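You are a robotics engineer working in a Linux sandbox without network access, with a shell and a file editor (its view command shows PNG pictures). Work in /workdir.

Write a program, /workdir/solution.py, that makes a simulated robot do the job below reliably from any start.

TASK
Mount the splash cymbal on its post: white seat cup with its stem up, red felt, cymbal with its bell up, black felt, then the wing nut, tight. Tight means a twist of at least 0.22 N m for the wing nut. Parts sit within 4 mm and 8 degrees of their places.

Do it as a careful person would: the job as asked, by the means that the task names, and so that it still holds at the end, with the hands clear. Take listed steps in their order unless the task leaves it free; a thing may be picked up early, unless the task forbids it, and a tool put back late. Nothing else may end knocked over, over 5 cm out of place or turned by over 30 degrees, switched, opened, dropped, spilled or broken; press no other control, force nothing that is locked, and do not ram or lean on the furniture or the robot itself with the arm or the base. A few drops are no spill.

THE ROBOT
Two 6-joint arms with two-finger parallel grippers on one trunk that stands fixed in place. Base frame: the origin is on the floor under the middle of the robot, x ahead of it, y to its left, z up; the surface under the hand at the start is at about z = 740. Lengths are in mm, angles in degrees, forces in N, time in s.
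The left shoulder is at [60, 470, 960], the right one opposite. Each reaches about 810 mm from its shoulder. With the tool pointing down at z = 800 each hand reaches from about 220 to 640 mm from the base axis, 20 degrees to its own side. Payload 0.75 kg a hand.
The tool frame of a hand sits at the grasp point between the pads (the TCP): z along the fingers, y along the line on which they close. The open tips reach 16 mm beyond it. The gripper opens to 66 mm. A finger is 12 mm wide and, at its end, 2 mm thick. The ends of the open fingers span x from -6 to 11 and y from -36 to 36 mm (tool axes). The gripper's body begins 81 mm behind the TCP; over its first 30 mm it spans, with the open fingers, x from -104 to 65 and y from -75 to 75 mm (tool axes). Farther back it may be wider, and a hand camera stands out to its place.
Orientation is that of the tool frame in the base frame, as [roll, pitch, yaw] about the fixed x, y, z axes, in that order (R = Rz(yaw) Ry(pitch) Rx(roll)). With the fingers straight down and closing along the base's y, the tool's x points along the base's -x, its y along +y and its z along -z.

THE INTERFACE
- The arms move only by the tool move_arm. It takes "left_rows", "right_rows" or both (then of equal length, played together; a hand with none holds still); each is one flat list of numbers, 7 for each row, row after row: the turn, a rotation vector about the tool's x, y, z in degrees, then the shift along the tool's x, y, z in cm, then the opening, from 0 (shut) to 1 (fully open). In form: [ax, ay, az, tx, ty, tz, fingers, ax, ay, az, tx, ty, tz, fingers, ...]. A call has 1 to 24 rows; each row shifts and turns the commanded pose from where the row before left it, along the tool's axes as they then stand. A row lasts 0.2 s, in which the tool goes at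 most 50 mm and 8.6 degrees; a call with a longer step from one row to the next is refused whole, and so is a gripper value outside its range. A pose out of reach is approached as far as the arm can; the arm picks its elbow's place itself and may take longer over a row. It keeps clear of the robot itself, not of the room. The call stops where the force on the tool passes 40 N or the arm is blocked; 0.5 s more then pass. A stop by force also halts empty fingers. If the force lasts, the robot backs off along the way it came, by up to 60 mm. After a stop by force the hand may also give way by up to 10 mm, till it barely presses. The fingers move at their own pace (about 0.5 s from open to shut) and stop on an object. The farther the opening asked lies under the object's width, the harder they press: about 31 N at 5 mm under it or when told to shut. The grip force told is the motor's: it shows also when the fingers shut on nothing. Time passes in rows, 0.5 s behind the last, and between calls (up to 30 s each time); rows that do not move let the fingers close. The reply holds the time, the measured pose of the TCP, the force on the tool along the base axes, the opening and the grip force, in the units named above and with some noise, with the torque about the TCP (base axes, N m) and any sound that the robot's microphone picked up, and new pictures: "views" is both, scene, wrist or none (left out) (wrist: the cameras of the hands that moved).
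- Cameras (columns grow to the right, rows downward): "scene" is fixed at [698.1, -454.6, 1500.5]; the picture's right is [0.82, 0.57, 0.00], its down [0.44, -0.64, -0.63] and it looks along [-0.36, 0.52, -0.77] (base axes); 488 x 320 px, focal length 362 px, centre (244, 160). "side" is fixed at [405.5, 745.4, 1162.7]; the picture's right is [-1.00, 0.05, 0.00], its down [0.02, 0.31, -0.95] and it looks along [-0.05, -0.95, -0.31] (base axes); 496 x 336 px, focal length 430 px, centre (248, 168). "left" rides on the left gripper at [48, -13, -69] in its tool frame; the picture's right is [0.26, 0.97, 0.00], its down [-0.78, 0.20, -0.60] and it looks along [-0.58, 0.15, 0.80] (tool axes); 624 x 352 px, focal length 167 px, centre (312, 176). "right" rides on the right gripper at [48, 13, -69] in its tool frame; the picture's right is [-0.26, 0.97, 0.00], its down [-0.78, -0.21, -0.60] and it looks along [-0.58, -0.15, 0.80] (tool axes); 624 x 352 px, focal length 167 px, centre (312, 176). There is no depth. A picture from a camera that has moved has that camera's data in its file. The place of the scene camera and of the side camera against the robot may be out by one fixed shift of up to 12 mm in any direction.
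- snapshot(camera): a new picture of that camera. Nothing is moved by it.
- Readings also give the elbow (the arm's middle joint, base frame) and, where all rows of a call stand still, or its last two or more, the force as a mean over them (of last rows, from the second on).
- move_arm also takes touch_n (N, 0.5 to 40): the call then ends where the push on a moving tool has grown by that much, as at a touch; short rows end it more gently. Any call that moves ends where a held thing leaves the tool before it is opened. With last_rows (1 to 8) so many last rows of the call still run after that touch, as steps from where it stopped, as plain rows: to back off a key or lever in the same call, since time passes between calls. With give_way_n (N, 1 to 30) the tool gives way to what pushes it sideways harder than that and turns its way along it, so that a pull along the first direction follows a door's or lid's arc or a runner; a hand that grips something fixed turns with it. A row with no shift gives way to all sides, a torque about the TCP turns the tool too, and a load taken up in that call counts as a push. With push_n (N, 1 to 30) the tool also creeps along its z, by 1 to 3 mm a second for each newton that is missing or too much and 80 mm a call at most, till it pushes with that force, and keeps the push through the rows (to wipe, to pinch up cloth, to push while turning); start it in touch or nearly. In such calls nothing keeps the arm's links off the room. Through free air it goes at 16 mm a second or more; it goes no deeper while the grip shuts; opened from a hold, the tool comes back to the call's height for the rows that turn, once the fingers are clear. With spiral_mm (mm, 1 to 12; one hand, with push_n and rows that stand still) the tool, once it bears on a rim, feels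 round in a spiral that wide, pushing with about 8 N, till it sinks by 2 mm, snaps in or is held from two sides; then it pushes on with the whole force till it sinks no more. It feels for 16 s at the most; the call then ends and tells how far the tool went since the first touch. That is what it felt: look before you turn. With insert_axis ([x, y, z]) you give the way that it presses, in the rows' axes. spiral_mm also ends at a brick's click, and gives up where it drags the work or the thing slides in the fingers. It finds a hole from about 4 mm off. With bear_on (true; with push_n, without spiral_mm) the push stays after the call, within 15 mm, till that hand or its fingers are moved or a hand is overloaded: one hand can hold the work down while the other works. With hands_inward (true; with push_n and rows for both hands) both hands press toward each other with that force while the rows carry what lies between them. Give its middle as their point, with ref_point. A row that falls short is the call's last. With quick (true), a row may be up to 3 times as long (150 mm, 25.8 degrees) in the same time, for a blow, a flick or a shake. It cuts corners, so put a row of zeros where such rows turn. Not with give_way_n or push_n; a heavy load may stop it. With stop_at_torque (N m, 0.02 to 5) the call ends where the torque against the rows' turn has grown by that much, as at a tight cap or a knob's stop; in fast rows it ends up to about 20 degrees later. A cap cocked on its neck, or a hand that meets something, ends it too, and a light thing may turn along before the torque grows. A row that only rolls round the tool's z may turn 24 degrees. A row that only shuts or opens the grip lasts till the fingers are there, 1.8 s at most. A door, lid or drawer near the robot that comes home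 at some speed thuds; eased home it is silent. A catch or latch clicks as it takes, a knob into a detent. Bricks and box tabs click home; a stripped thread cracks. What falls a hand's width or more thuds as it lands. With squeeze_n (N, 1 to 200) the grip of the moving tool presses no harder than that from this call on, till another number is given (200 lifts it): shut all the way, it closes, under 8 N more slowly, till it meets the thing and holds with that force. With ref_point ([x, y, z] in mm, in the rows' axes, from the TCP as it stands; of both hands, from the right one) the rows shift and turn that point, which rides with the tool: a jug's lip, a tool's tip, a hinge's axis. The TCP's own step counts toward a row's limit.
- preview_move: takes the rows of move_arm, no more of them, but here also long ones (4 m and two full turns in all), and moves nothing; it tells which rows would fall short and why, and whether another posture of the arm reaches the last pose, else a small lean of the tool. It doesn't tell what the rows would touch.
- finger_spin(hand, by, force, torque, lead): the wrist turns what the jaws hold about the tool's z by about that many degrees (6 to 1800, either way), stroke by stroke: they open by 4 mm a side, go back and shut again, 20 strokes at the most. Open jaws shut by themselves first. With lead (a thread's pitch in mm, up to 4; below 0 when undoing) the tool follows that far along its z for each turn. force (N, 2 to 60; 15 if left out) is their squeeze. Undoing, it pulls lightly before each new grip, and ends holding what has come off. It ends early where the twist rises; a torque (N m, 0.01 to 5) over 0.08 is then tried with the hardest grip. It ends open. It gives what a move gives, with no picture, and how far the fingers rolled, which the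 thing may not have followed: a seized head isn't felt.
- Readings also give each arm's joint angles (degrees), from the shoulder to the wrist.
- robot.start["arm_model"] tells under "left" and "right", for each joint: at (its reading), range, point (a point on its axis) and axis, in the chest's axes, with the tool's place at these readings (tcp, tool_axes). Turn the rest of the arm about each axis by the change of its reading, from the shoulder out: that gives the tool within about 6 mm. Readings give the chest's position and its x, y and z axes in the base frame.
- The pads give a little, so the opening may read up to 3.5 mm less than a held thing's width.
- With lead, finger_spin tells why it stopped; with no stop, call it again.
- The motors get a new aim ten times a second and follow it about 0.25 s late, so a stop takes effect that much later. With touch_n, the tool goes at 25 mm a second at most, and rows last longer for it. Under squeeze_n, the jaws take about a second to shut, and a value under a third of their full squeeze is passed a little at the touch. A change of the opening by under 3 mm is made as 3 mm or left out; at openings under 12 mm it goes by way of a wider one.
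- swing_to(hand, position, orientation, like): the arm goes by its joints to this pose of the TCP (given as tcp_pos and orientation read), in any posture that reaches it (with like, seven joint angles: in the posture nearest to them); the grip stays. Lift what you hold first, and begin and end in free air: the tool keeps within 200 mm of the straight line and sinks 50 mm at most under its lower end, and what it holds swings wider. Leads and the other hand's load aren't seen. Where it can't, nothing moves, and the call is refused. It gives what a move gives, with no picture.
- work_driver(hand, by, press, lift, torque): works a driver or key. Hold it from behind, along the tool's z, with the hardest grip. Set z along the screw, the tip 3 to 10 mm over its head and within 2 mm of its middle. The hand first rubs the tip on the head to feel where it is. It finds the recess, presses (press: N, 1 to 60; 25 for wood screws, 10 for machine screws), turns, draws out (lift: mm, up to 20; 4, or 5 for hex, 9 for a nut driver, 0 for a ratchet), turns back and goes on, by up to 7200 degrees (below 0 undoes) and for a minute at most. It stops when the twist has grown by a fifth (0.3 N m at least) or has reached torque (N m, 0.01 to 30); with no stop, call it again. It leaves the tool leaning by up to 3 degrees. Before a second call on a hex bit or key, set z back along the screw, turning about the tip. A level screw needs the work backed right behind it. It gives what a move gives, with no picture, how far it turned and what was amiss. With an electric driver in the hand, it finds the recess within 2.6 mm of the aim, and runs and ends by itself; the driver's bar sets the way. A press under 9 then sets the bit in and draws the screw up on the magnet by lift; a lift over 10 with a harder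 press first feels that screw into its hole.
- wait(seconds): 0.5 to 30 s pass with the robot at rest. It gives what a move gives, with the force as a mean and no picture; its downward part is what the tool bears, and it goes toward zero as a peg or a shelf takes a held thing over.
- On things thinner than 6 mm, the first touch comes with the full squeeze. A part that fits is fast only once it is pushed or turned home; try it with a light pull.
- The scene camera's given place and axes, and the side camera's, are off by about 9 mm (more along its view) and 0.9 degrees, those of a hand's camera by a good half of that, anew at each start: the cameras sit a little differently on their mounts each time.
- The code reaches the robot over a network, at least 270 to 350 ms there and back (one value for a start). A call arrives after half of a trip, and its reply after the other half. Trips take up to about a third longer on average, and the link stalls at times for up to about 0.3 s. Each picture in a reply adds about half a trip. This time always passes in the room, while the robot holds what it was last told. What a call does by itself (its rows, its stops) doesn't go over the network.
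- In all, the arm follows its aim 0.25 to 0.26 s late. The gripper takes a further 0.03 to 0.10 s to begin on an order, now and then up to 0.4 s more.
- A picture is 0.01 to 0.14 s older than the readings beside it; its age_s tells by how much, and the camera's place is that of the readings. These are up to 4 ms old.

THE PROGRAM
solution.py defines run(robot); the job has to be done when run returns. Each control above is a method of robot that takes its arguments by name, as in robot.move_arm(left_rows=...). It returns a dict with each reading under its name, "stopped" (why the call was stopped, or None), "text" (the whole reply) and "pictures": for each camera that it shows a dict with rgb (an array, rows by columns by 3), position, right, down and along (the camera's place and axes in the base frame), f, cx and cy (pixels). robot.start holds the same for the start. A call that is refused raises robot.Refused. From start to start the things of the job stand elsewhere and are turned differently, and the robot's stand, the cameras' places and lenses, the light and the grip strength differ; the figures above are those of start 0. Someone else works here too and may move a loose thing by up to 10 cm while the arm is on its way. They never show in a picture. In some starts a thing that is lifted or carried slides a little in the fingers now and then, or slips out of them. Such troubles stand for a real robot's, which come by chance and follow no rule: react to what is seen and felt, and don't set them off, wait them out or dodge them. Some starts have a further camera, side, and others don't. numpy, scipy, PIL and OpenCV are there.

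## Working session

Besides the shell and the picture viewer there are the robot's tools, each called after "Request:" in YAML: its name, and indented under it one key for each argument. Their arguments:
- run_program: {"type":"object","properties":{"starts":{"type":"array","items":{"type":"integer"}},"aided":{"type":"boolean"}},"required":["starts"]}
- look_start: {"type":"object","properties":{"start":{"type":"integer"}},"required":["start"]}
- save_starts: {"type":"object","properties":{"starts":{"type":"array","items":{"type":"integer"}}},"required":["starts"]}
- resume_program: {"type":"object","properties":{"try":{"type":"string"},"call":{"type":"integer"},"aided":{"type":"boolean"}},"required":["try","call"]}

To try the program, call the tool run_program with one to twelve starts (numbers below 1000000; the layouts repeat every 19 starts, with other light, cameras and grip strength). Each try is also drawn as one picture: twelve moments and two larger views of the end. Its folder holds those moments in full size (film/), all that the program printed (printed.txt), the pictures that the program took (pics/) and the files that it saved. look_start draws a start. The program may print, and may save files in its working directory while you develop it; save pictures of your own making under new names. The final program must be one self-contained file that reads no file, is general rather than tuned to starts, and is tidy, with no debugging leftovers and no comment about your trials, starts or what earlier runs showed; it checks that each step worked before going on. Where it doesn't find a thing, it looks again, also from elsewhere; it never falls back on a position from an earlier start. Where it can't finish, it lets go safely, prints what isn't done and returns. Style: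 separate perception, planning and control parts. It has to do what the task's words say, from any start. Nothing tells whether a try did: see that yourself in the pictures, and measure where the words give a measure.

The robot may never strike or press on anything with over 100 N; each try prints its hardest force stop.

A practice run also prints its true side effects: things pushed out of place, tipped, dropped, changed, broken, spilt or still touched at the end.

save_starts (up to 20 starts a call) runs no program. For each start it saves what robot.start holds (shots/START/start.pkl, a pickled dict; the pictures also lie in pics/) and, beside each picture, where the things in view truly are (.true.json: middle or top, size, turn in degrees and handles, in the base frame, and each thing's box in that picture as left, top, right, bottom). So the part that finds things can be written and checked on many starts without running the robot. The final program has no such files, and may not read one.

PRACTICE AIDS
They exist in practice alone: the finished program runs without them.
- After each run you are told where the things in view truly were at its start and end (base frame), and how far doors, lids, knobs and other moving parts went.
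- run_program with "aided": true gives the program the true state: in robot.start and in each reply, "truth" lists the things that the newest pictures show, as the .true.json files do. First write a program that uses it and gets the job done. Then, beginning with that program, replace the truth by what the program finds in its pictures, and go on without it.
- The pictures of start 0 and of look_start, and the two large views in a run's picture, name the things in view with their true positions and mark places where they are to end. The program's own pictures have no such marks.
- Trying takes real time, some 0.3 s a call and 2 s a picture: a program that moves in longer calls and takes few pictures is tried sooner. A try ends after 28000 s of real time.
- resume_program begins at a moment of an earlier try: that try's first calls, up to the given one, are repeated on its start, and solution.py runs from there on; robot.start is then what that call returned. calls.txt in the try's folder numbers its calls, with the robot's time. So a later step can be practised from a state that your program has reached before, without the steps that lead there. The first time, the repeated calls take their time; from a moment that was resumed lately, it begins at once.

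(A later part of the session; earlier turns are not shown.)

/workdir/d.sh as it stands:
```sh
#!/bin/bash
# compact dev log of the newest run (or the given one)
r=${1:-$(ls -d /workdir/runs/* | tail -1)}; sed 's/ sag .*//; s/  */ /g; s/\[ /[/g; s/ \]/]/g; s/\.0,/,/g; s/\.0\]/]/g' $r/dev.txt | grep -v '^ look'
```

```bash
cd /workdir; cat src/b_perception.py
```

```text
# ======================================================================================
# Perception: pictures and the shapes seen in them
# ======================================================================================

POST, CUP, RED, CYMBAL, BLACK, NUT = "post", "seat cup", "red felt", "cymbal", "black felt", "wing nut"


class Picture:
    """One camera's picture; pose is where the camera is believed to have been."""

    def __init__(self, data):
        self.rgb = data["rgb"].astype(np.float32)
        self.f = data["f"]
        self.centre = np.array([data["cx"], data["cy"]]) - 0.5
        self.size = np.array(self.rgb.shape[1::-1])
        R = Rotation.from_matrix(np.c_[data["right"], data["down"], data["along"]]).as_matrix()
        self.pose = pose(R, data["position"])
        self.free = np.ones(self.rgb.shape[:2], np.uint8)
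        r, g, b = np.moveaxis(np.log(cv2.GaussianBlur(self.rgb, (0, 0), 0.8) + 10), 2, 0)
        self.cues = {"red": r - g, "dark": -g, "white": 2.5 * r - g, "gold": 2.2 * r - g - 0.6 * b}

    def project(self, points, camera=None):
        local = apply(inv(self.pose if camera is None else camera), points)
        return self.centre + self.f * local[..., :2] / np.maximum(local[..., 2:], 1e-3)

    def ray(self, pixel):
        return unit(self.pose[:3, :3] @ np.r_[(pixel - self.centre) / self.f, 1])

    def shows(self, pixels, border=3):
        inside = ((pixels >= border) & (pixels < self.size - 1 - border)).all(-1)
        u, v = np.moveaxis(np.clip(np.round(pixels), 0, self.size - 1).astype(int), -1, 0)
        return inside & (self.free[v, u] > 0)

    def cover(self, points, margin=2):
        """Mark the convex hull of the points as hiding what lies behind it."""
        hull = cv2.convexHull(np.clip(self.project(points), -5000, 5000).round().astype(np.int32))
        cv2.fillConvexPoly(self.free, hull, 0)
        cv2.polylines(self.free, [hull], True, 0, 2 * margin + 1)

    def normals(self, points, tangents, camera=None):
        """The pixels of points on an edge, and the edge's normals there."""
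        pixels = self.project(points, camera)
        along = unit(self.project(points + 0.05 * tangents, camera) - pixels)
        return pixels, np.c_[-along[:, 1], along[:, 0]]

    def trace(self, pixels, normals, reach):
        """The strongest edge near each pixel along its normal: where it is, and its contrast."""
        steps = np.arange(-reach - 1, reach + 1.01, 0.25)
        line = pixels[:, None] + steps[:, None] * normals[:, None]
        across = np.c_[-normals[:, 1], normals[:, 0]][:, None]
        colours = sum(sample(self.rgb, line + k * across, cv2.INTER_CUBIC) for k in (-0.7, 0, 0.7)) / 3
        slope, steps = norm(colours[:, 6:] - colours[:, :-6]), steps[4:-4]
        before, middle, after = slope[:, :-2], slope[:, 1:-1], slope[:, 2:]
        peaks = (middle >= before) & (middle > after)
        best = np.arange(len(pixels)), np.argmax(peaks * middle * np.exp(-0.5 * (steps / reach) ** 2), 1)
        bend = np.minimum(before[best] - 2 * middle[best] + after[best], -1e-6)
        offset = steps[best[1]] + np.clip(0.125 * (before[best] - after[best]) / bend, -0.2, 0.2)
        return pixels + offset[:, None] * normals, middle[best] * peaks.any(1)

    def contrast(self, cue, pixels, normals, width=2.0):
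        """By how much the cue is stronger inside an outline than outside, from -1 to 1."""
        image = self.cues[cue]
        step = sample(image, pixels - width * normals) - sample(image, pixels + width * normals)
        return np.clip(step / 0.4, -1, 1)


def sample(image, pixels, method=cv2.INTER_LINEAR):
    grid = pixels.reshape(-1, pixels.shape[-2], 2).astype(np.float32)
    values = [cv2.remap(image, part, None, method, borderMode=cv2.BORDER_REPLICATE)
              for part in np.array_split(grid, 1 + len(grid) // 30000)]
    return np.concatenate(values).reshape(pixels.shape[:-1] + image.shape[2:])


def grid(reach, step, dimensions):
    axis = np.arange(-np.ceil(reach / step), np.ceil(reach / step) + 1) * step
    return np.stack(np.meshgrid(*[axis] * dimensions), -1).reshape(-1, dimensions)


def ring(radius, z=0.0, count=16):
    angles = np.arange(count) * 2 * np.pi / count
    return np.c_[radius * np.cos(angles), radius * np.sin(angles), np.full(count, float(z))]


def behind(points, eye, solids):
    """Which points are hidden from the eye by upright cylinders (radius, foot, top)."""
    sight, hidden = eye - points, np.zeros(len(points), bool)
    rise = np.where(abs(sight[:, 2]) < 1e-6, 1e-6, sight[:, 2])
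    nearest = -(points[:, :2] * sight[:, :2]).sum(1) / (norm(sight[:, :2]) ** 2 + 1e-9)
    for radius, foot, top in solids:
        ends = np.clip([(foot + 0.05 - points[:, 2]) / rise, (top - 0.05 - points[:, 2]) / rise], 0, 1)
        t = np.clip(nearest, ends.min(0), ends.max(0))
        hidden |= (ends[0] != ends[1]) & (norm(points[:, :2] + t[:, None] * sight[:, :2]) < radius - 0.02)
    return hidden


@dataclass
class Shape:
    """A round thing, with its origin in the middle of its underside.

    solids are cylinders (radius, foot, top). rims are circles (radius, height, which) that show as
    edges: "near" and "far" halves and "whole" ones bound the thing, "inner" ones lie within it.
    """
    cue: str
    solids: list
    rims: list

    @property
    def radius(self):
        return max(solid[0] for solid in self.solids)

    @property
    def height(self):
        return max(solid[2] for solid in self.solids)

    def outline(self, eye):
        """Visible edge points, their tangents, and which of them bound the thing."""
        points, bounding = [], []
        for radius, z, which in self.rims:
            circle = ring(radius, z, int(np.clip(3 * radius, 20, 120)))
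            facing = (circle[:, :2] @ eye[:2] / radius - radius) / norm(eye - [0, 0, z])
            keep = {"near": facing > 0.03, "far": facing < -0.03}.get(which, np.ones(len(circle), bool))
            points.append(circle[keep & ~behind(circle, eye, self.solids)])
            bounding.append(np.full(len(points[-1]), which != "inner"))
        points = np.vstack(points)
        return points, np.cross(Z, points) / norm(points[:, :2])[:, None], np.concatenate(bounding)

    def hull(self):
        return np.vstack([ring(radius, z) for radius, *ends in self.solids for z in ends])


def felt_shape(cue):
    return Shape(cue, [(18.7, 0, 12)], [(18.7, 0, "near"), (18.7, 12, "far"), (6.8, 12, "inner")])


SHAPES = {
    POST: Shape("dark", [(41.9, 0, 4.7), (15, 0, 21), (12.5, 0, 70), (4.2, 0, 118)],
                [(41.9, 0, "near"), (41.9, 4.7, "far")]),
    CUP: Shape("white", [(20, 0, 7.4), (6, 0, 32)], [(20, 7.4, "whole"), (4.1, 32, "inner")]),
    RED: felt_shape("red"),
    BLACK: felt_shape("dark"),
    CYMBAL: Shape("gold", [(76, 0, 0.7), (50, 0, 5), (28, 0, 12), (21, 0, 20)], [(76, 0.7, "whole")]),
}
RESTING_HEIGHT = {POST: 0, CUP: 0, RED: 0, BLACK: 0, NUT: 0, CYMBAL: 44}


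def visible_outline(picture, name, T, others=(), camera=None):
    """The outline of a thing at pose T, without what the hand or other things hide."""
    eye = (picture.pose if camera is None else camera)[:3, 3]
    local_eye = apply(inv(T), eye)
    points, tangents, bounding = SHAPES[name].outline(local_eye)
    points, tangents = apply(T, points), tangents @ T[:3, :3].T * np.sign(local_eye[2])
    keep = picture.shows(picture.project(points, camera))
    for other, place in others:
        keep &= ~behind(apply(inv(place), points), apply(inv(place), eye), SHAPES[other].solids)
    return points[keep], tangents[keep], bounding[keep]


def robust_step(residual, jacobian, scale, sigma, information, error):
    """One Gauss-Newton step against outliers; error is the estimate's distance from its prior."""
    weight = 1 / (1 + (residual / scale) ** 2) / sigma ** 2
    hessian = information + jacobian.T @ (jacobian * weight[:, None])
    return -np.linalg.solve(hessian, jacobian.T @ (weight * residual) + information @ error), hessian


def fit_pose(picture, outline, start, prior, spread, reaches=(3, 2, 1.5, 1.5)):
    """Refine a rigid thing's pose so that its edges lie on the picture's.

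    outline(T) gives edge points and tangents; spread is the prior's, as in nudge. Returns the pose
    and the share of the outline that has an edge on it.
    """
    T, share = start, 0.0
    for reach in reaches:
        points, tangents = outline(T)[:2]
        if len(points) < 8:
            return T, 0.0
        pixels, normals = picture.normals(points, tangents)
        found, strength = picture.trace(pixels, normals, reach)
        local, good = apply(inv(T), points), strength > 14
        miss = lambda P: ((picture.project(apply(P, local)) - found) * normals).sum(1) * good
        for _ in range(3):
            residual = miss(T)
            jacobian = np.transpose([miss(nudge(T, 0.01 * step)) - residual for step in np.eye(6)]) / 0.01
            step = robust_step(residual, jacobian, reach / 4, 0.5, np.diag(np.power(spread, -2.0)), gap(prior, T))[0]
            T = nudge(T, step)
        share = np.mean(good & (abs(miss(T)) < 0.6))
    return T, share


# ======================================================================================
# Perception: the fingers
# ======================================================================================

# Corners of one finger in the tool frame, with y measured from its pad.
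FINGER_EDGES = [((8.0, 0.1, 16.1), (-1.65, 0.0, 16.0), np.linspace(0.2, 0.8, 6)),
                ((-1.65, 0.0, 16.0), (-18.1, 4.55, -30.0), np.linspace(0.08, 1, 20)),
                ((13.0, 12.35, -8.0), (8.0, 1.95, 16.1), np.linspace(0, 0.92, 20))]
FINGER_HULLS = [[(8, 0, 16), (8, 2, 16), (-1.7, 0, 16), (-1.7, 2, 16), (-28, 7, -58), (20, 7, -45),
                 (16, 19, -23), (-25, 40, -50)],
                [(21, 6, -30), (21, 41, -42), (19, 30, -30), (27, 6, -50), (27, 42, -50), (-28, 7, -60), (-28, 42, -60),
                 (24, 6, -70), (24, 42, -70)]]


def both_fingers(points, opening):
    points = np.add(points, Y * opening / 2)
    return points, points * [1, -1, 1]


def finger_outline(opening):
    points = np.vstack([np.add(a, np.outer(t, np.subtract(b, a))) for a, b, t in FINGER_EDGES])
    tangents = np.vstack([np.tile(unit(np.subtract(b, a)), (len(t), 1)) for a, b, t in FINGER_EDGES])
    return np.vstack(both_fingers(points, opening)), np.vstack([tangents, tangents * [-1, 1, -1]])


def find_fingers(picture, tool, opening):
    """The pose of the fingers that the picture shows near the pose read, and how well it fits."""
    points, tangents = finger_outline(opening)
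    outline = lambda T: (apply(T, points), tangents @ T[:3, :3].T)
    normals = picture.normals(*outline(tool))[1]
    shifts = grid(15, 1.5, 3)
    pixels = picture.project(outline(tool)[0] + shifts[:, None])
    best = shifts[np.argmax(picture.contrast("dark", pixels, normals).mean(1))]
    return fit_pose(picture, outline, shift(best) @ tool, tool, [0.4] * 3 + [5] * 3, (4, 3, 2, 1.5))


# ======================================================================================
# Perception: where the hands and the things truly are
# ======================================================================================

class World:
    """A Kalman filter for the errors of each arm's readings and the places of the round things.

    An arm's errors are: joint offsets (6), sag under gravity (4), the pose of its foot (6), the
    pose of its fingers (6), and a small remainder (6) that changes as the arm moves.
    """

    ARM_SPREAD = np.r_[0.7, 1, 1, 1.8, 1.8, 2.2, [0.2] * 4, 0.5, 0.5, 0.3, 6, 6, 5,
                       0.6, 0.6, 1.5, 1.5, 1.5, 1.5, [0.15] * 3, [0.5] * 3]
    REMAINDER = slice(22, 28)

    def __init__(self, kinematics):
        count = len(self.ARM_SPREAD)
        self.kinematics = kinematics
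        self.slots = {side: np.arange(count) + count * i for i, side in enumerate(SIDES)}
        self.slots.update({name: np.arange(2) + 2 * count + 2 * i for i, name in enumerate(SHAPES)})
        self.state = np.zeros(2 * count + 2 * len(SHAPES))
        self.covariance = np.diag(np.r_[self.ARM_SPREAD, self.ARM_SPREAD, np.ones(2 * len(SHAPES))] ** 2)
        self.standing = set()
        self.mount = {}
        self.last_look = {}

    def put(self, name, xy, spread):
        """Note that a thing rests at about xy, whatever was known of it before."""
        slot = self.slots[name]
        self.state[slot] = xy[:2]
        self.covariance[slot, :] = self.covariance[:, slot] = 0
        self.covariance[slot, slot] = spread ** 2
        self.standing.add(name)

    def place(self, name, state=None):
        xy = (self.state if state is None else state)[self.slots[name]]
        return shift([*xy, TABLE + RESTING_HEIGHT[name]])

    def places(self, without=None, state=None):
        return [(name, self.place(name, state)) for name in sorted(self.standing - {without})]

    @staticmethod
    def _gravity_torques(tool, points, axes):
        """About shoulder, elbow, forearm and wrist, in N m."""
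        weights = [(8, points[1:3].mean(0), 1), (4, 0.7 * points[2] + 0.3 * points[4], 2),
                   (4, 0.3 * points[2] + 0.7 * points[4], 3), (8, apply(tool, [-8, 0, -110]), 4)]
        return np.array([sum(w * np.cross(Z, at - points[j]) @ axes[j] for w, at, link in weights if link >= j)
                         for j in (1, 2, 3, 4)]) / 1000

    def _model(self, side, read, q, errors):
        """The fingers' true pose, and its step (as in nudge) for each of the errors."""
        _, points, axes = self.kinematics[side].chain(q)
        torques = self._gravity_torques(read, points, axes)
        offsets = errors[:6] + np.r_[0, errors[6:10] * torques, 0]
        T = shift(errors[13:16]) @ turn_about(points[0], errors[10:13])
        for point, axis, offset in zip(points, axes, offsets):
            T = T @ turn_about(point, axis * offset)
        T = nudge(T @ read @ pose(rot(errors[16:19]), errors[19:22]), errors[self.REMAINDER])
        turns = lambda point, axis: np.c_[axis, np.radians(np.cross(axis, T[:3, 3] - point))].T
        joints, slides = turns(points, axes), np.eye(6)[:, 3:]
        return T, np.hstack([joints, joints[:, 1:5] * torques, turns(points[0], np.eye(3)), slides,
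                             np.kron(np.eye(2), T[:3, :3]), np.eye(6)])

    def true_pose(self, side, read, q):
        return self._model(side, read, q, self.state[self.slots[side]])[0]

    def reading_for(self, side, goal, q):
        """The joint angles near q that the arm reads when its fingers truly are at goal."""
        arm, read = self.kinematics[side], goal
        for _ in range(4):
            q = arm.inverse(read, q)
            read = read @ inv(self.true_pose(side, read, q)) @ goal
        return arm.inverse(read, q), read

    def _let_remainder_change(self, side, read):
        step = gap(self.last_look.get(side, read), read)
        kept = np.exp(-0.02 - norm(step[:3]) / 30 - norm(step[3:]) / 120)
        slot = self.slots[side][self.REMAINDER]
        self.state[slot] *= kept
        self.covariance[slot, :] *= kept
        self.covariance[:, slot] *= kept
        self.covariance[slot, slot] += (1 - kept ** 2) * self.ARM_SPREAD[self.REMAINDER] ** 2
        self.last_look[side] = read

    def _linearise(self, picture, side, read, q, state, marks):
        """Residuals and Jacobian of marks: (name, points on it, pixels found, normals)."""
        tool, by_error = self._model(side, read, q, state[self.slots[side]])
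        residuals, rows = [], []
        for name, local, found, normals in marks:
            points = apply(self.place(name, state), local)
            miss = lambda T: ((picture.project(points, T @ self.mount[side]) - found) * normals).sum(1)
            residuals.append(miss(tool))
            by_step = np.transpose([miss(nudge(tool, 0.01 * s)) - residuals[-1] for s in np.eye(6)]) / 0.01
            rows.append(np.zeros((len(points), len(state))))
            rows[-1][:, self.slots[side]] = by_step @ by_error
            rows[-1][:, self.slots[name]] = -by_step[:, 3:5]
        return np.concatenate(residuals), np.vstack(rows)

    def _spot(self, picture, side, read, q, name):
        """Search for a thing's outline around its expected place; None if too little is in view."""
        T = self.place(name)
        points, tangents, bounding = visible_outline(picture, name, T, self.places(name))
        points, tangents = points[bounding], tangents[bounding]
        if len(points) < 24 or norm(np.ptp(picture.project(points), axis=0)) < 14:
            return None
        middle = np.tile(points.mean(0) - T[:3, 3], (2, 1))
        jacobian = self._linearise(picture, side, read, q, self.state, [(name, middle, 0, np.eye(2))])[1]
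        reach = np.clip(3 * np.sqrt(np.trace(jacobian @ self.covariance @ jacobian.T)), 3, 36)
        pixels, normals = picture.normals(points, tangents)
        shifts = grid(reach, 1, 2)
        width = 1.8 + 0.01 * min(reach, 15) * np.sqrt(norm(np.ptp(pixels, axis=0)))
        moved = pixels + shifts[:, None]
        scores = (picture.contrast(SHAPES[name].cue, moved, normals, width) * picture.shows(moved)).mean(1)
        found = picture.project(apply(T, middle)) + shifts[np.argmax(scores)]
        return scores.max(), (name, middle, found, np.eye(2))

    def observe(self, picture, side, read, q):
        """Learn from a hand camera's picture. Returns, for each thing in view, whether it is there."""
        self._let_remainder_change(side, read)
        camera = lambda state: self._model(side, read, q, state[self.slots[side]])[0] @ self.mount[side]
        picture.pose = camera(self.state)
        spots = {name: self._spot(picture, side, read, q, name) for name in sorted(self.standing)}
        there = {name: spot[0] > 0.5 for name, spot in spots.items() if spot}
        marks = [spots[name][1] for name in there if there[name]]
        if not marks:
            return there
        information, state = np.linalg.inv(self.covariance), self.state.copy()
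        for scale in (20, 6, 3):
            residual, jacobian = self._linearise(picture, side, read, q, state, marks)
            state += robust_step(residual, jacobian, scale, 1.0, information, state - self.state)[0]
        for reach in (3, 2, 1.5):
            picture.pose, marks = camera(state), []
            for name in [name for name in there if there[name]]:
                T = self.place(name, state)
                points, tangents, _ = visible_outline(picture, name, T, self.places(name, state))
                if len(points) < 12:
                    continue
                pixels, normals = picture.normals(points, tangents)
                found, strength = picture.trace(pixels, normals, reach)
                good = strength > 14
                if reach < 2 and np.mean(good & (norm(found - pixels) < 0.8)) < 0.5:
                    there[name] = False
                elif good.any():
                    marks.append((name, points[good] - T[:3, 3], found[good], normals[good]))
            if not marks:
                picture.pose = camera(self.state)
                return there
            for _ in range(2):
                residual, jacobian = self._linearise(picture, side, read, q, state, marks)
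                step, hessian = robust_step(residual, jacobian, reach / 3, 0.7, information, state - self.state)
                state += step
        self.state, self.covariance = state, np.linalg.inv(hessian)
        picture.pose = camera(state)
        return there
```

```bash
cd /workdir; cat dev/harness.py dev/prim.py dev/e10.py
```

```text
# ---- dev harness
import pickle, builtins, traceback
np.set_printoptions(precision=2,suppress=True,linewidth=220)
_f=open('dev.txt','w')
def dbg(*a,**k): builtins.print(*a,**k,file=_f,flush=True)
TN={'seat cup':CUP,'red cymbal felt':RED,'black cymbal felt':BLACK,'splash cymbal':CYMBAL,'wing nut':NUT}
POSTS={0:(510,-50),1:(510,100),2:(510,-50),3:(510,-50),4:(510,-50),5:(560,100),6:(510,-50),7:(510,-50),8:(510,100),9:(510,-50),10:(510,50),11:(560,0),12:(489,256),13:(510,50),14:(510,-50),15:(510,50),16:(510,0),17:(510,50),18:(510,50)}
import os
START=int(os.getcwd().split('start')[-1]) if 'start' in os.getcwd() else 0
PICS=[]
class Spy:
    def __init__(s,robot): s.r=robot; s.start=robot.start; s.Refused=robot.Refused; s.n=0; s.t=0; s.truth={}; s.calls=[]; s._tr(robot.start)
    def _tr(s,r):
        for t in r.get('truth') or []: s.truth[TN.get(t['name'],t['name'])]=t
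    def __getattr__(s,name):
        def f(**k):
            r=getattr(s.r,name)(**k); s.n+=1; s.t=r.get('t',s.t); s._tr(r); s.last=r
            s.calls.append((name,k,{a:b for a,b in r.items() if a!='pictures'}))
            extra=[l for l in r.get('text','').split('\n') if l and not l.startswith(('left_','right_','t:','chest','picture','left joints','right joints','stops so far','stopped in'))]
            if name not in('snapshot',) and (extra or r.get('stopped')): dbg('   #',s.n,name,r.get('stopped'),extra)
            return r
        return f
    def tr(s,name):
        t=s.truth[name]; return f"{name}: c{t['centre']} yaw {t['yaw']} tilt {t['tilt']} z{t['foot_top_z']}"
def show(a,tag='',goal=None):
    dbg(f"#{a.robot.n} t{a.robot.t:.1f}",tag,a.side[0],'p',a.pose[:3,3],*(('miss',gap(goal,a.pose)) if goal is not None else ()),'F',a.force,'M',a.torque,'op',a.opening,'aim-q',a.aim+a.sag-a.q,'sag',a.sag[1:3],'q',a.q.round())
def mask(p,T,opening):
    for h in FINGER_HULLS:
        for f in both_fingers(h,opening): p.cover(apply(T,f))
def look(a,tag='',held=None):
    W=a.world; p=a.photograph(); p.pose=a.pose@W.mount[a.side]; mask(p,a.pose,a.opening)
    if held is not None: p.cover(apply(a.pose@held[1],SHAPES[held[0]].hull()),4)
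    T0=a.pose; there=W.observe(p,a.side,a.read,a.q)
    dbg('  look',len(PICS),tag,gap(T0,a.pose),''.join(k[0].upper() if v else k[0] for k,v in there.items()))
    PICS.append(dict(tag=tag,rgb=p.rgb.astype(np.uint8),pose=p.pose,f=p.f,centre=p.centre,tool=a.pose,opening=a.opening,places=dict(W.places()),held=held,truth=dict(a.robot.truth),n=a.robot.n))
    return p
def snap(robot,cam,tag=''):
    if cam in robot.start['pictures']:
        p=Picture(robot.snapshot(camera=cam)['pictures'][cam]); dbg('  snap',len(PICS),tag)
        PICS.append(dict(tag=tag,rgb=p.rgb.astype(np.uint8),pose=p.pose,f=p.f,centre=p.centre,truth=dict(robot.truth),n=robot.n))
def setup(robot):
    S=robot.start
    K={s:Kinematics(S['arm_model'][s],np.array([0,0,960.])) for s in SIDES}; W=World(K)
    A={s:Arm(robot,s,W) for s in SIDES}
    for s in SIDES:
        p=Picture(S['pictures'][s]); T,sh=find_fingers(p,A[s].read,A[s].opening); W.mount[s]=inv(T)@p.pose; dbg(s,W.mount[s][:3,3],sh)
    for n in SHAPES: W.put(n,np.array(POSTS[START%19] if n==POST else robot.truth[n]['centre'],float),8 if n==POST else 1.0)
    return W,A
def head(a,p): return heading_of(np.asarray(p)-a.kinematics.shoulder)
def goto(a,T):
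    q=min([q for q in a.kinematics.postures(T) if a.kinematics.leeway(q)>3],key=lambda q:abs(q[3]))
    a.swing(a.joints_for(T,q))
def park(a): goto(a,pose(hand_axes(0),[330,380 if a.side=='left' else -380,1080]))
def refresh(robot,W,name):
    W.put(name,np.array(robot.truth[name]['centre'],float),2.0)
def run(robot):
    robot=Spy(robot)
    try: experiment(robot)
    except Exception: dbg(traceback.format_exc())
    finally: pickle.dump(dict(pics=PICS,calls=robot.calls,start=robot.start),open('log.pkl','wb'))
TIP=np.array([3.2,0,16]); GRIP=np.array([3.2,0,13])
def tilt_for(a,p,roll=0,margin=14,lo=8):
    for t in range(lo,60):
        R=hand_axes(head(a,p),t,roll)
        if a.kinematics.slack(pose(R,p-R@GRIP))>margin: return t
def held_fit(a,name,held,tag=''):
    p=look(a,tag,(name,held)); p.free[:]=1; mask(p,a.pose,a.opening)
    T,share=fit_pose(p,lambda T:visible_outline(p,name,T),a.pose@held,a.pose@held,[3,3,.1,2,2,2],(5,3,2,1.5))
    dbg('  held',name,gap(a.pose@held,T),round(share,2),'at',T[:3,3],'axis',T[:3,2]*57.3,a.robot.tr(name)); PICS[-1]['fit']=(name,T)
    return inv(a.pose)@T
def pick(a,name):
    W=a.world; refresh(a.robot,W,name); c=W.place(name)[:3,3]
    t=max(tilt_for(a,c+[0,0,40]),tilt_for(a,W.place(POST)[:3,3]+[0,0,135])); R=hand_axes(head(a,c),t); dbg('tilt',t)
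    h=(1.2 if name==CUP else 2.5)+3*np.cos(np.radians(t))+4.85*np.sin(np.radians(t))
    at=lambda up: pose(R,W.place(name)[:3,3]+[0,0,h+up]-R@GRIP)
    a.grip(62); a.swing(a.joints_for(shift(-30*direction(head(a,c)))@at(150))); a.line(at(45)); look(a,'pre'); a.line(at(15),pace=6); look(a,'pre')
    a.line(at(0),pace=4,free=False); show(a,'down',at(0)); T=a.pose
    a.grip(0,squeeze_n=200 if name==CUP else SQ); show(a,'grip',at(0))
    held=inv(T)@W.place(name); held[1,3]-=apply(held,[0,0,h])[1]; W.standing.discard(name)
    a.line(shift([0,0,40])@a.pose); show(a,'lift'); held=held_fit(a,name,held,'lift')
    if a.opening<10:
        a.grip(60); a.line(up(a.pose,100)); look(a); return pick(a,name)
    a.line(shift([0,0,100]-30*direction(head(a,c)))@a.pose)
    return held,t
def over(a,held,R0,z,off=(0,0)):
    ax=R0@held[:3,2]; R=rot(np.degrees(np.cross(ax,Z)))@R0
    return pose(R,a.world.place(POST)[:3,3]+[*off,z]-R@held[:3,3])
def where(a,held): return (a.pose@held)[:3,3]-a.world.place(POST)[:3,3]
def survey(A):
    l,r=A['left'],A['right']
    for p,t in (([350,150,1000],10),([430,50,950],20)):
        park(r) if t==10 else None
        T=pose(hand_axes(head(l,p),t),p); goto(l,T); look(l)
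    park(l)
    for p,t in (([400,-100,980],10),([430,0,950],20)):
        T=pose(hand_axes(head(r,p),t),p); goto(r,T); look(r)
def survey(A):
    l,r=A['left'],A['right']; park(r)
    for a,s in ((l,1),(r,-1)):
        for p,t,ro in (([350,150*s,1000],10,0),([430,50*s,950],20,0),([440,60*s,960],20,110),([440,60*s,960],20,-110),([430,50*s,930],20,0)):
            T=pose(hand_axes(head(a,p),t,ro),p); goto(a,T); look(a)
        if s==1: park(l)
def retreat(a,name):
    a.grip(60); show(a,'open'); look(a,'open'); dbg(a.robot.tr(name))
    T=a.pose; a.line(pose(T[:3,:3],np.r_[T[:2,3]-15*direction(head(a,T[:3,3]))[:2],TABLE+160])); look(a,'clear'); dbg(a.robot.tr(name))
    a.line(shift(-60*direction(head(a,T[:3,3])))@a.pose)
def nut_truth(robot):
    t=robot.truth[NUT]; c=np.array(t['centre'],float)
    if t['tilt']>45:
        z=direction(t['yaw']-90); x=direction(t['yaw']); c[2]=TABLE+10.5
        return pose(np.c_[x,np.cross(z,x),z],c-12.5*z)
    return pose(rot(Z*t['yaw']),c-12.5*Z)
def gpose(R,p,G=GRIP): return pose(R,p-R@G)
def up(T,h): return shift([0,0,h])@T
def stand_up(a,spot,h2,a1=35,a2=48):
    robot=a.robot; N=nut_truth(robot); G=np.array([3.2,0,11])
    T=gpose(hand_axes(heading_of(-N[:3,2]),a1,180),apply(N,[0,0,20.5]),G)
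    a.grip(64); goto(a,up(T,150)); a.line(up(T,50)); look(a,'nut'); a.line(up(T,20),pace=6); look(a,'nut')
    a.line(T,pace=4); show(a,'down',T); a.grip(0,squeeze_n=200); show(a,'grip'); look(a,'grip'); dbg(robot.tr(NUT))
    held=inv(a.pose)@N
    a.line(up(T,150)); look(a,'lift'); dbg(robot.tr(NUT))
    if a.opening<10: return stand_up(a,spot,h2) if robot.truth[NUT]['tilt']>45 else None
    T=gpose(hand_axes(h2,a2,0),np.r_[spot,TABLE+21.5],G)
    goto(a,up(T,120)); a.line(up(T,20)); look(a,'pre'); dbg(robot.tr(NUT))
    a.line(T,pace=3,free=False); show(a,'set',T); look(a,'set'); dbg(robot.tr(NUT))
    a.grip(64); look(a,'open'); dbg(robot.tr(NUT)); a.line(up(T,50)); look(a,'clear'); dbg(robot.tr(NUT)); a.line(up(T,130))
def take_nut(a,tilt,h):
    robot=a.robot; N=nut_truth(robot); h=h+wrap(heading_of(N[:3,0])-h,180)
    T=gpose(hand_axes(h,tilt),apply(N,[0,0,8]))
    a.grip(45); goto(a,up(T,130)); a.line(up(T,30)); look(a,'nut2')
    a.line(T,pace=4); show(a,'down',T); held=inv(a.pose)@N; held[1,3]-=apply(held,[0,0,8])[1]
    a.grip(0,squeeze_n=200); show(a,'grip'); look(a,'grip'); dbg(robot.tr(NUT))
    a.line(up(T,160)); look(a,'lift'); dbg(robot.tr(NUT),(a.pose@held)[:3,3])
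    return held

def mount_ring(a,name,seat):
    W=a.world; held,t=pick(a,name); R0=hand_axes(head(a,W.place(POST)[:3,3]),t)
    a.swing(a.joints_for(over(a,held,R0,150))); a.line(over(a,held,R0,132),pace=6); held=held_fit(a,name,held,'over')
    a.line(over(a,held,R0,122),pace=3); show(a,'near'); dbg('   w',where(a,held))
    for z in ((114,) if name==CUP else (107,))+(98,seat+1):
        a.line(over(a,held,R0,z),pace=3,free=False); show(a,'down'); dbg('   w',where(a,held))
        if where(a,held)[2]>z+2.5:
            if name==CUP: a.seek(5,4); show(a,'spiral'); dbg('   w',where(a,held))
            break
    retreat(a,name)
def cymbal_truth(robot,a):
    t=robot.truth[CYMBAL]; f=unit(np.r_[a.pose[:2,2],0]); R=rot(np.cross(Z,f)*t['tilt'])
    return pose(R,np.array(t['centre'])-10*R[:,2])
def mount_cymbal(l,r,depth=45):
    robot=l.robot; W=l.world; refresh(robot,W,CYMBAL)
    c=W.place(CYMBAL)[:3,3]; T=pose(hand_axes(head(l,c),10),c+[0,0,120]); goto(l,T); look(l)
    d=direction(-90)
    def at(rad,z,pitch=21):
        R=hand_axes(-90,90-pitch,-90); return pose(R,np.r_[W.place(CYMBAL)[:2,3],TABLE+z]-rad*d-R@TIP)
    l.grip(32)
    goto(l,at(110,160)); l.line(at(100,70)); look(l)
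    l.line(at(88,48),pace=5); show(l,'pre',at(88,48)); look(l)
    l.line(at(depth,47.5),pace=5); show(l,'in',at(depth,47.5)); look(l); dbg(robot.tr(CYMBAL))
    W.standing.discard(CYMBAL)
    l.grip(0,squeeze_n=8); show(l,'grip'); look(l,'cg'); dbg(robot.tr(CYMBAL))
    l.line(at(depth,68,8),pace=3,free=False); show(l,'lift'); look(l,'cl'); dbg(robot.tr(CYMBAL))
    l.grip(0,squeeze_n=200); show(l,'grip'); look(l,'cl'); dbg(robot.tr(CYMBAL))
    l.line(at(depth,160,0),pace=6); show(l,'lift'); look(l,'cl'); dbg(robot.tr(CYMBAL)); held=inv(l.pose)@cymbal_truth(robot,l); dbg(held[:3,3])
    P=W.place(POST)[:3,3]; h=-70
    def on(z,off=(0,0)):
        R=hand_axes(h,90,-90); return pose(R,P+[*off,z]-R@apply(held,[0,0,19]))
    hole=lambda: apply(l.pose@held,[0,0,19])-P
    l.line(on(160),pace=15); l.line(on(128),pace=6); look(l,'co'); dbg(robot.tr(CYMBAL)); held=inv(l.pose)@cymbal_truth(robot,l); dbg(held[:3,3],hole())
    goto(r,pose(hand_axes(head(r,P),25),P+[0,0,150]-110*direction(head(r,P)))); look(r,'cr')
    for z in (121,108,100,94):
        l.line(on(z),pace=3,free=z>105); show(l,'down'); dbg('   w',hole()); look(l,'cd'); look(r,'cr'); dbg(robot.tr(CYMBAL))
    l.grip(48); show(l,'open'); look(r,'cr'); dbg(robot.tr(CYMBAL))
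    l.line(shift(-50*direction(h))@l.pose,pace=6); look(r,'cr'); dbg(robot.tr(CYMBAL)); look(l,'cl')
    l.line(up(l.pose,120)); park(l)
SQ=4
def experiment(robot):
    W,A=setup(robot); l,r=A['left'],A['right']; survey(A); a=r
    mount_ring(r,CUP,70); mount_ring(r,RED,77.5)
    mount_cymbal(l,r)
    r.line(up(r.pose,60)); mount_ring(r,BLACK,91)
    stand_up(a,[400,-60],100)
    held=take_nut(a,31,10)
    P=W.place(POST)[:3,3]; h=head(a,P); R=hand_axes(h,31)
    a.swing(a.joints_for(over(a,held,R,150)))
    a.line(over(a,held,R,130),pace=6); look(a,'over'); dbg(robot.tr(NUT),where(a,held))
    a.line(over(a,held,R,121),pace=3); show(a,'near'); dbg('   w',where(a,held))
    a.line(over(a,held,R,113),pace=2,free=False); show(a,'touch'); dbg('   w',where(a,held)); look(a,'touch'); dbg(robot.tr(NUT))
    a.seek(5,4); show(a,'spiral'); dbg('   w',where(a,held)); look(a,'spiral'); dbg(robot.tr(NUT))
    a.grip(66); look(a,'open'); dbg(robot.tr(NUT))
    W.standing.discard(POST)
    R=hand_axes(h,27)
    fork=lambda z,rho: pose(R@rot(Z*rho),P+[0,0,max(z+6,111.5)]-R@[0,0,16])
    z=robot.truth[NUT]['centre'][2]-12.5-TABLE
    a.line(fork(z,0),pace=3); a.settle(fork(z,0)); show(a,'fork',fork(z,0)); a.grip(28); look(a,'fork'); dbg(robot.tr(NUT))
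    def st(tag):
        T=a.pose; tip=apply(T,[0,0,16])-P; M=a.torque+np.cross(T[:3,3]-P,a.force)/1000
        dbg(tag,f'#{robot.n} t{robot.t}','tip',tip,'q7 %.1f lag %.2f'%(a.q[5],a.aim[5]+a.sag[5]-a.q[5]),'F',a.force,'Mtool %.2f Mrod %.2f'%(a.torque@T[:3,2],M[2]),'op',a.opening)
    for i in range(30):
        ok=a.roll(165 if i==0 else 205,pace=15,stop_at_torque=0.15); st('stroke %d'%i)
        if not ok: break
        a.grip(66); look(a,'op'); dbg(robot.tr(NUT))
        a.roll(-205); z=robot.truth[NUT]['centre'][2]-12.5-TABLE
        if z<80: return
        a.settle(fork(z,-40),1.5,2); a.grip(28); st('   start')
    look(a,'stop'); dbg(robot.tr(NUT)); a.relax()
    for i in range(40):
        if a.q[5]>165:
            a.roll(-8); a.grip(66); a.roll(-197); a.settle(fork(z,-35),1.5,2); a.grip(28); a.roll(20)
        ok=a.roll(4,pace=2); st('tight')
        if i%4==3: look(a,'t'); dbg(robot.tr(NUT))
        if not ok or abs(a.torque@a.pose[:3,2])>1.3: break
    a.roll(-15); a.grip(66)
    a.line(up(a.pose,50)); look(a,'clear'); [dbg(robot.tr(n)) for n in (CUP,RED,CYMBAL,BLACK,NUT)]
```

```bash
cd /workdir; ./d.sh runs/014_start29 | tail -70 | cut -c1-260; echo; cat runs/014_start29/calls.txt | sed -n '180,200p' | cut -c1-250
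```

```text
 w [0.16 -0. 115.16]
wing nut: c[510, 49, 867] yaw -131.0 tilt 0 z[854, 880]
 # 183 move_arm None ['the right tool went since the first touch: [-0.5, -0.1, -0.6]']
#184 t319.3 spiral r p [506.45 47.33 872.27] F [2.7 2.2 0.7] M [-0.13 0.08 -0.02] op 20.0 aim-q [-0.01 0.06 -0.06 0.02 0.1 -0.02]
 w [0.31 1.31 112.42]
wing nut: c[510, 50, 865] yaw -131.0 tilt 0 z[852, 878]
wing nut: c[510, 50, 864] yaw -131.0 tilt 0 z[851, 877]
#191 t328.2 fork r p [504.79 44.28 868.28] miss [-0.34 0.24 -0.06 -0.53 -0.58 -3.48] F [0.5 0.7 -0.6] M [0.02 -0.03 0.] op 65.6 aim-q [-0.1 -1.47 0.39 0.29 -0.43 -0.35]
wing nut: c[510, 50, 864] yaw -131.0 tilt 0 z[851, 877]
stroke 0 #194 t333.6 tip [-2.78 4.47 125.49] q7 164.2 lag 0.61 F [-0.7 0.8 -0.4] Mtool -0.06 Mrod 0.05 op 28.0
wing nut: c[510, 50, 864] yaw 105.0 tilt 0 z[851, 877]
 start #200 t341.6 tip [-1.03 -0.68 113.64] q7 -40.3 lag 0.08 F [-4.9 -6.6 0.] Mtool 0.01 Mrod -0.02 op 28.0
 # 201 move_arm stopped in row 13 (right hand): the torque grew by the amount asked; the commanded pose is now the measured one []
stroke 1 #201 t345.4 tip [-13.13 14.52 115.57] q7 129.6 lag -0.18 F [4.3 5.3 3.3] Mtool -0.04 Mrod -0.13 op 28.0
wing nut: c[510, 50, 864] yaw 49.0 tilt 0 z[851, 876]
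tight #204 t348.2 tip [-11.24 14.69 120.05] q7 133.8 lag -0.30 F [1. 1.1 1.8] Mtool 0.02 Mrod -0.04 op 27.6
tight #205 t349.5 tip [-12.41 15.21 118.92] q7 137.3 lag 0.18 F [-4.2 -4.2 -1.] Mtool -0.01 Mrod 0.12 op 28.0
tight #206 t350.9 tip [-11.79 15.57 120.07] q7 141.3 lag 0.14 F [-2.1 -2. -0.6] Mtool 0.01 Mrod 0.05 op 28.0
tight #207 t352.1 tip [-11.14 16.26 126.41] q7 145.5 lag -0.02 F [-4.5 -6.9 -0.9] Mtool -0.02 Mrod 0.18 op 28.0
wing nut: c[510, 50, 864] yaw 49.0 tilt 0 z[851, 876]
tight #209 t353.9 tip [-11.81 16.73 120.84] q7 149.2 lag 0.31 F [2. 3. 0.9] Mtool -0.08 Mrod -0.00 op 28.0
tight #210 t355.4 tip [-11.28 17.95 120.82] q7 153.3 lag 0.15 F [1.7 3.6 1.7] Mtool -0.07 Mrod -0.03 op 28.0
tight #211 t356.8 tip [-11.7 17.55 123.] q7 157.4 lag 0.04 F [2.7 3.3 5.1] Mtool -0.05 Mrod -0.07 op 28.0
tight #212 t358.1 tip [-11.91 17.47 123.81] q7 161.3 lag 0.19 F [-2.7 -3.2 1.7] Mtool -0.09 Mrod 0.14 op 28.0
wing nut: c[510, 50, 864] yaw 49.0 tilt 0 z[851, 876]
tight #214 t359.8 tip [-11.7 17.4 124.33] q7 165.2 lag 0.25 F [1.2 3.1 3.1] Mtool -0.03 Mrod -0.04 op 28.0
tight #222 t370.7 tip [-0.83 -1.34 112.5] q7 -11.5 lag 0.29 F [5.8 6.8 -0.8] Mtool -0.02 Mrod 0.02 op 28.0
tight #223 t372.0 tip [-1.06 -1.46 112.57] q7 -7.6 lag 0.36 F [2.5 4. 0.] Mtool -0.03 Mrod 0.02 op 28.0
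tight #224 t373.3 tip [-1.07 -1.4 112.25] q7 -3.5 lag 0.33 F [3.1 3.9 -0.6] Mtool 0.00 Mrod -0.00 op 28.0
wing nut: c[510, 50, 864] yaw 34.0 tilt 0 z[851, 876]
tight #226 t375.2 tip [0.02 -0.46 120.2] q7 0.5 lag 0.28 F [-0.8 -1.5 -0.7] Mtool -0.05 Mrod 0.03 op 28.0
tight #227 t376.5 tip [0.2 -0.38 118.19] q7 4.4 lag 0.43 F [5.2 5.3 0.7] Mtool -0.04 Mrod 0.05 op 28.0
tight #228 t377.8 tip [-0.44 -0.66 117.44] q7 8.4 lag 0.36 F [5.2 5. -0.7] Mtool -0.03 Mrod 0.04 op 28.0
tight #229 t379.0 tip [0.5 -0.68 119.55] q7 12.8 lag -0.02 F [4.1 3.7 0.] Mtool -0.02 Mrod 0.01 op 28.0
wing nut: c[510, 50, 864] yaw 34.0 tilt 0 z[851, 876]
tight #231 t380.8 tip [0.8 -0.91 119.25] q7 16.9 lag -0.08 F [3.9 3.2 0.7] Mtool 0.03 Mrod 0.00 op 28.0
tight #232 t382.1 tip [0.58 -0.6 119.15] q7 20.5 lag 0.34 F [5.4 4.7 0.1] Mtool -0.04 Mrod 0.04 op 28.0
tight #233 t383.4 tip [0.67 -0.77 119.82] q7 24.8 lag 0.03 F [1.9 3. -1.6] Mtool -0.01 Mrod 0.02 op 28.0
tight #234 t385.0 tip [1.19 -0.99 120.45] q7 29.2 lag -0.39 F [-2.5 -2.5 -1.2] Mtool -0.02 Mrod -0.01 op 28.0
wing nut: c[510, 50, 864] yaw 34.0 tilt 0 z[851, 876]
tight #236 t386.8 tip [0.93 -0.57 121.81] q7 32.6 lag 0.18 F [4.1 4.9 -0.5] Mtool -0.00 Mrod 0.01 op 28.0
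tight #237 t388.2 tip [0.28 -0.39 122.48] q7 36.7 lag 0.14 F [-1.5 -1.1 -0.5] Mtool -0.01 Mrod 0.01 op 28.0
tight #238 t389.5 tip [1.21 -0.83 122.8] q7 40.7 lag 0.11 F [2.3 2.3 -0.6] Mtool 0.01 Mrod -0.01 op 28.0
tight #239 t390.8 tip [0.43 -1.19 120.93] q7 44.7 lag 0.11 F [3.3 3. 0.7] Mtool -0.01 Mrod 0.02 op 28.0
wing nut: c[510, 50, 864] yaw 34.0 tilt 0 z[851, 876]
tight #241 t392.5 tip [1.36 -1.41 119.96] q7 49.0 lag -0.25 F [1.4 2.6 0.5] Mtool 0.02 Mrod -0.02 op 28.0
tight #242 t393.8 tip [-0.08 -1.54 117.67] q7 52.7 lag 0.12 F [3.3 3.8 0.] Mtool -0.02 Mrod 0.03 op 28.0
tight #243 t395.0 tip [-0.43 -1.32 119.15] q7 56.5 lag 0.25 F [-2. -2.3 -1.5] Mtool -0.01 Mrod -0.02 op 28.0
tight #244 t396.3 tip [0.82 -1.54 119.69] q7 60.5 lag 0.25 F [3.3 3. 0.] Mtool 0.01 Mrod 0.00 op 28.0
wing nut: c[510, 50, 864] yaw 34.0 tilt 0 z[851, 876]
tight #246 t398.1 tip [0.78 -1.02 121.57] q7 64.6 lag 0.15 F [4.6 4.7 0.3] Mtool 0.02 Mrod 0.01 op 28.0
tight #247 t399.3 tip [1.15 -1.42 124.05] q7 68.6 lag 0.17 F [2.8 2.2 0.9] Mtool -0.04 Mrod 0.03 op 28.0
tight #248 t400.6 tip [1.1 -1.84 122.23] q7 72.3 lag 0.53 F [3.4 2.4 -0.9] Mtool -0.05 Mrod 0.03 op 28.0
tight #249 t401.9 tip [0.87 -1.98 123.9] q7 76.4 lag 0.35 F [1.8 -0.2 -0.7] Mtool -0.06 Mrod 0.07 op 28.0
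wing nut: c[510, 50, 864] yaw 27.0 tilt 0 z[851, 876]
tight #251 t403.6 tip [0.82 -1.65 122.2] q7 80.5 lag 0.34 F [1.2 2.6 -1.4] Mtool -0.03 Mrod 0.02 op 28.0
tight #252 t404.8 tip [-0.79 -1.6 119.43] q7 84.5 lag 0.33 F [-2.4 -3.5 -3.3] Mtool -0.03 Mrod -0.01 op 28.0
tight #253 t406.1 tip [0.19 -1.43 120.05] q7 88.5 lag 0.28 F [5.7 5.5 1.3] Mtool -0.04 Mrod 0.06 op 28.0
tight #254 t407.4 tip [0.27 -1.77 123.01] q7 92.3 lag 0.48 F [-3.8 -5.1 -2.2] Mtool -0.03 Mrod 0.03 op 28.0
wing nut: c[510, 50, 863] yaw 9.0 tilt 0 z[851, 876]
tight #256 t409.1 tip [0.68 -1.62 122.97] q7 96.6 lag 0.19 F [0.3 0.7 -1.3] Mtool -0.02 Mrod 0.05 op 28.0
tight #257 t410.4 tip [-0.65 -1.72 121.2] q7 100.3 lag 0.47 F [1.7 3.5 3.2] Mtool -0.07 Mrod 0.06 op 28.0
tight #258 t411.6 tip [-0.97 -1.38 121.03] q7 104.3 lag 0.52 F [-0.4 0. 2.] Mtool -0.06 Mrod 0.01 op 28.0
tight #259 t412.9 tip [0.26 -1.02 126.76] q7 108.5 lag 0.26 F [-0.9 -1.3 0.1] Mtool -0.02 Mrod 0.04 op 28.0
wing nut: c[510, 50, 863] yaw -11.0 tilt 0 z[851, 876]
seat cup: c[510, 50, 826] yaw -169.0 tilt 0 z[810, 842]
red felt: c[510, 49, 824] yaw 48.0 tilt 0 z[818, 830]
cymbal: c[509, 49, 822] yaw -83.0 tilt 0 z[812, 832]
black felt: c[510, 50, 838] yaw -62.0 tilt 0 z[832, 844]
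wing nut: c[510, 50, 863] yaw -11.0 tilt 0 z[851, 876]

180 298.4 s move_arm
181 299.9 s move_arm
182 300.2 s snapshot
183 318.2 s move_arm
184 319.3 s swing_to
185 319.7 s snapshot
186 321.9 s move_arm
187 322.2 s snapshot
188 324.9 s move_arm
189 325.9 s move_arm
190 327.0 s move_arm
191 328.2 s move_arm
192 329.6 s move_arm
193 330.0 s snapshot
194 333.6 s move_arm
195 334.8 s move_arm
196 335.2 s snapshot
197 338.0 s move_arm
198 339.3 s move_arm
199 340.4 s move_arm
200 341.6 s move_arm
```

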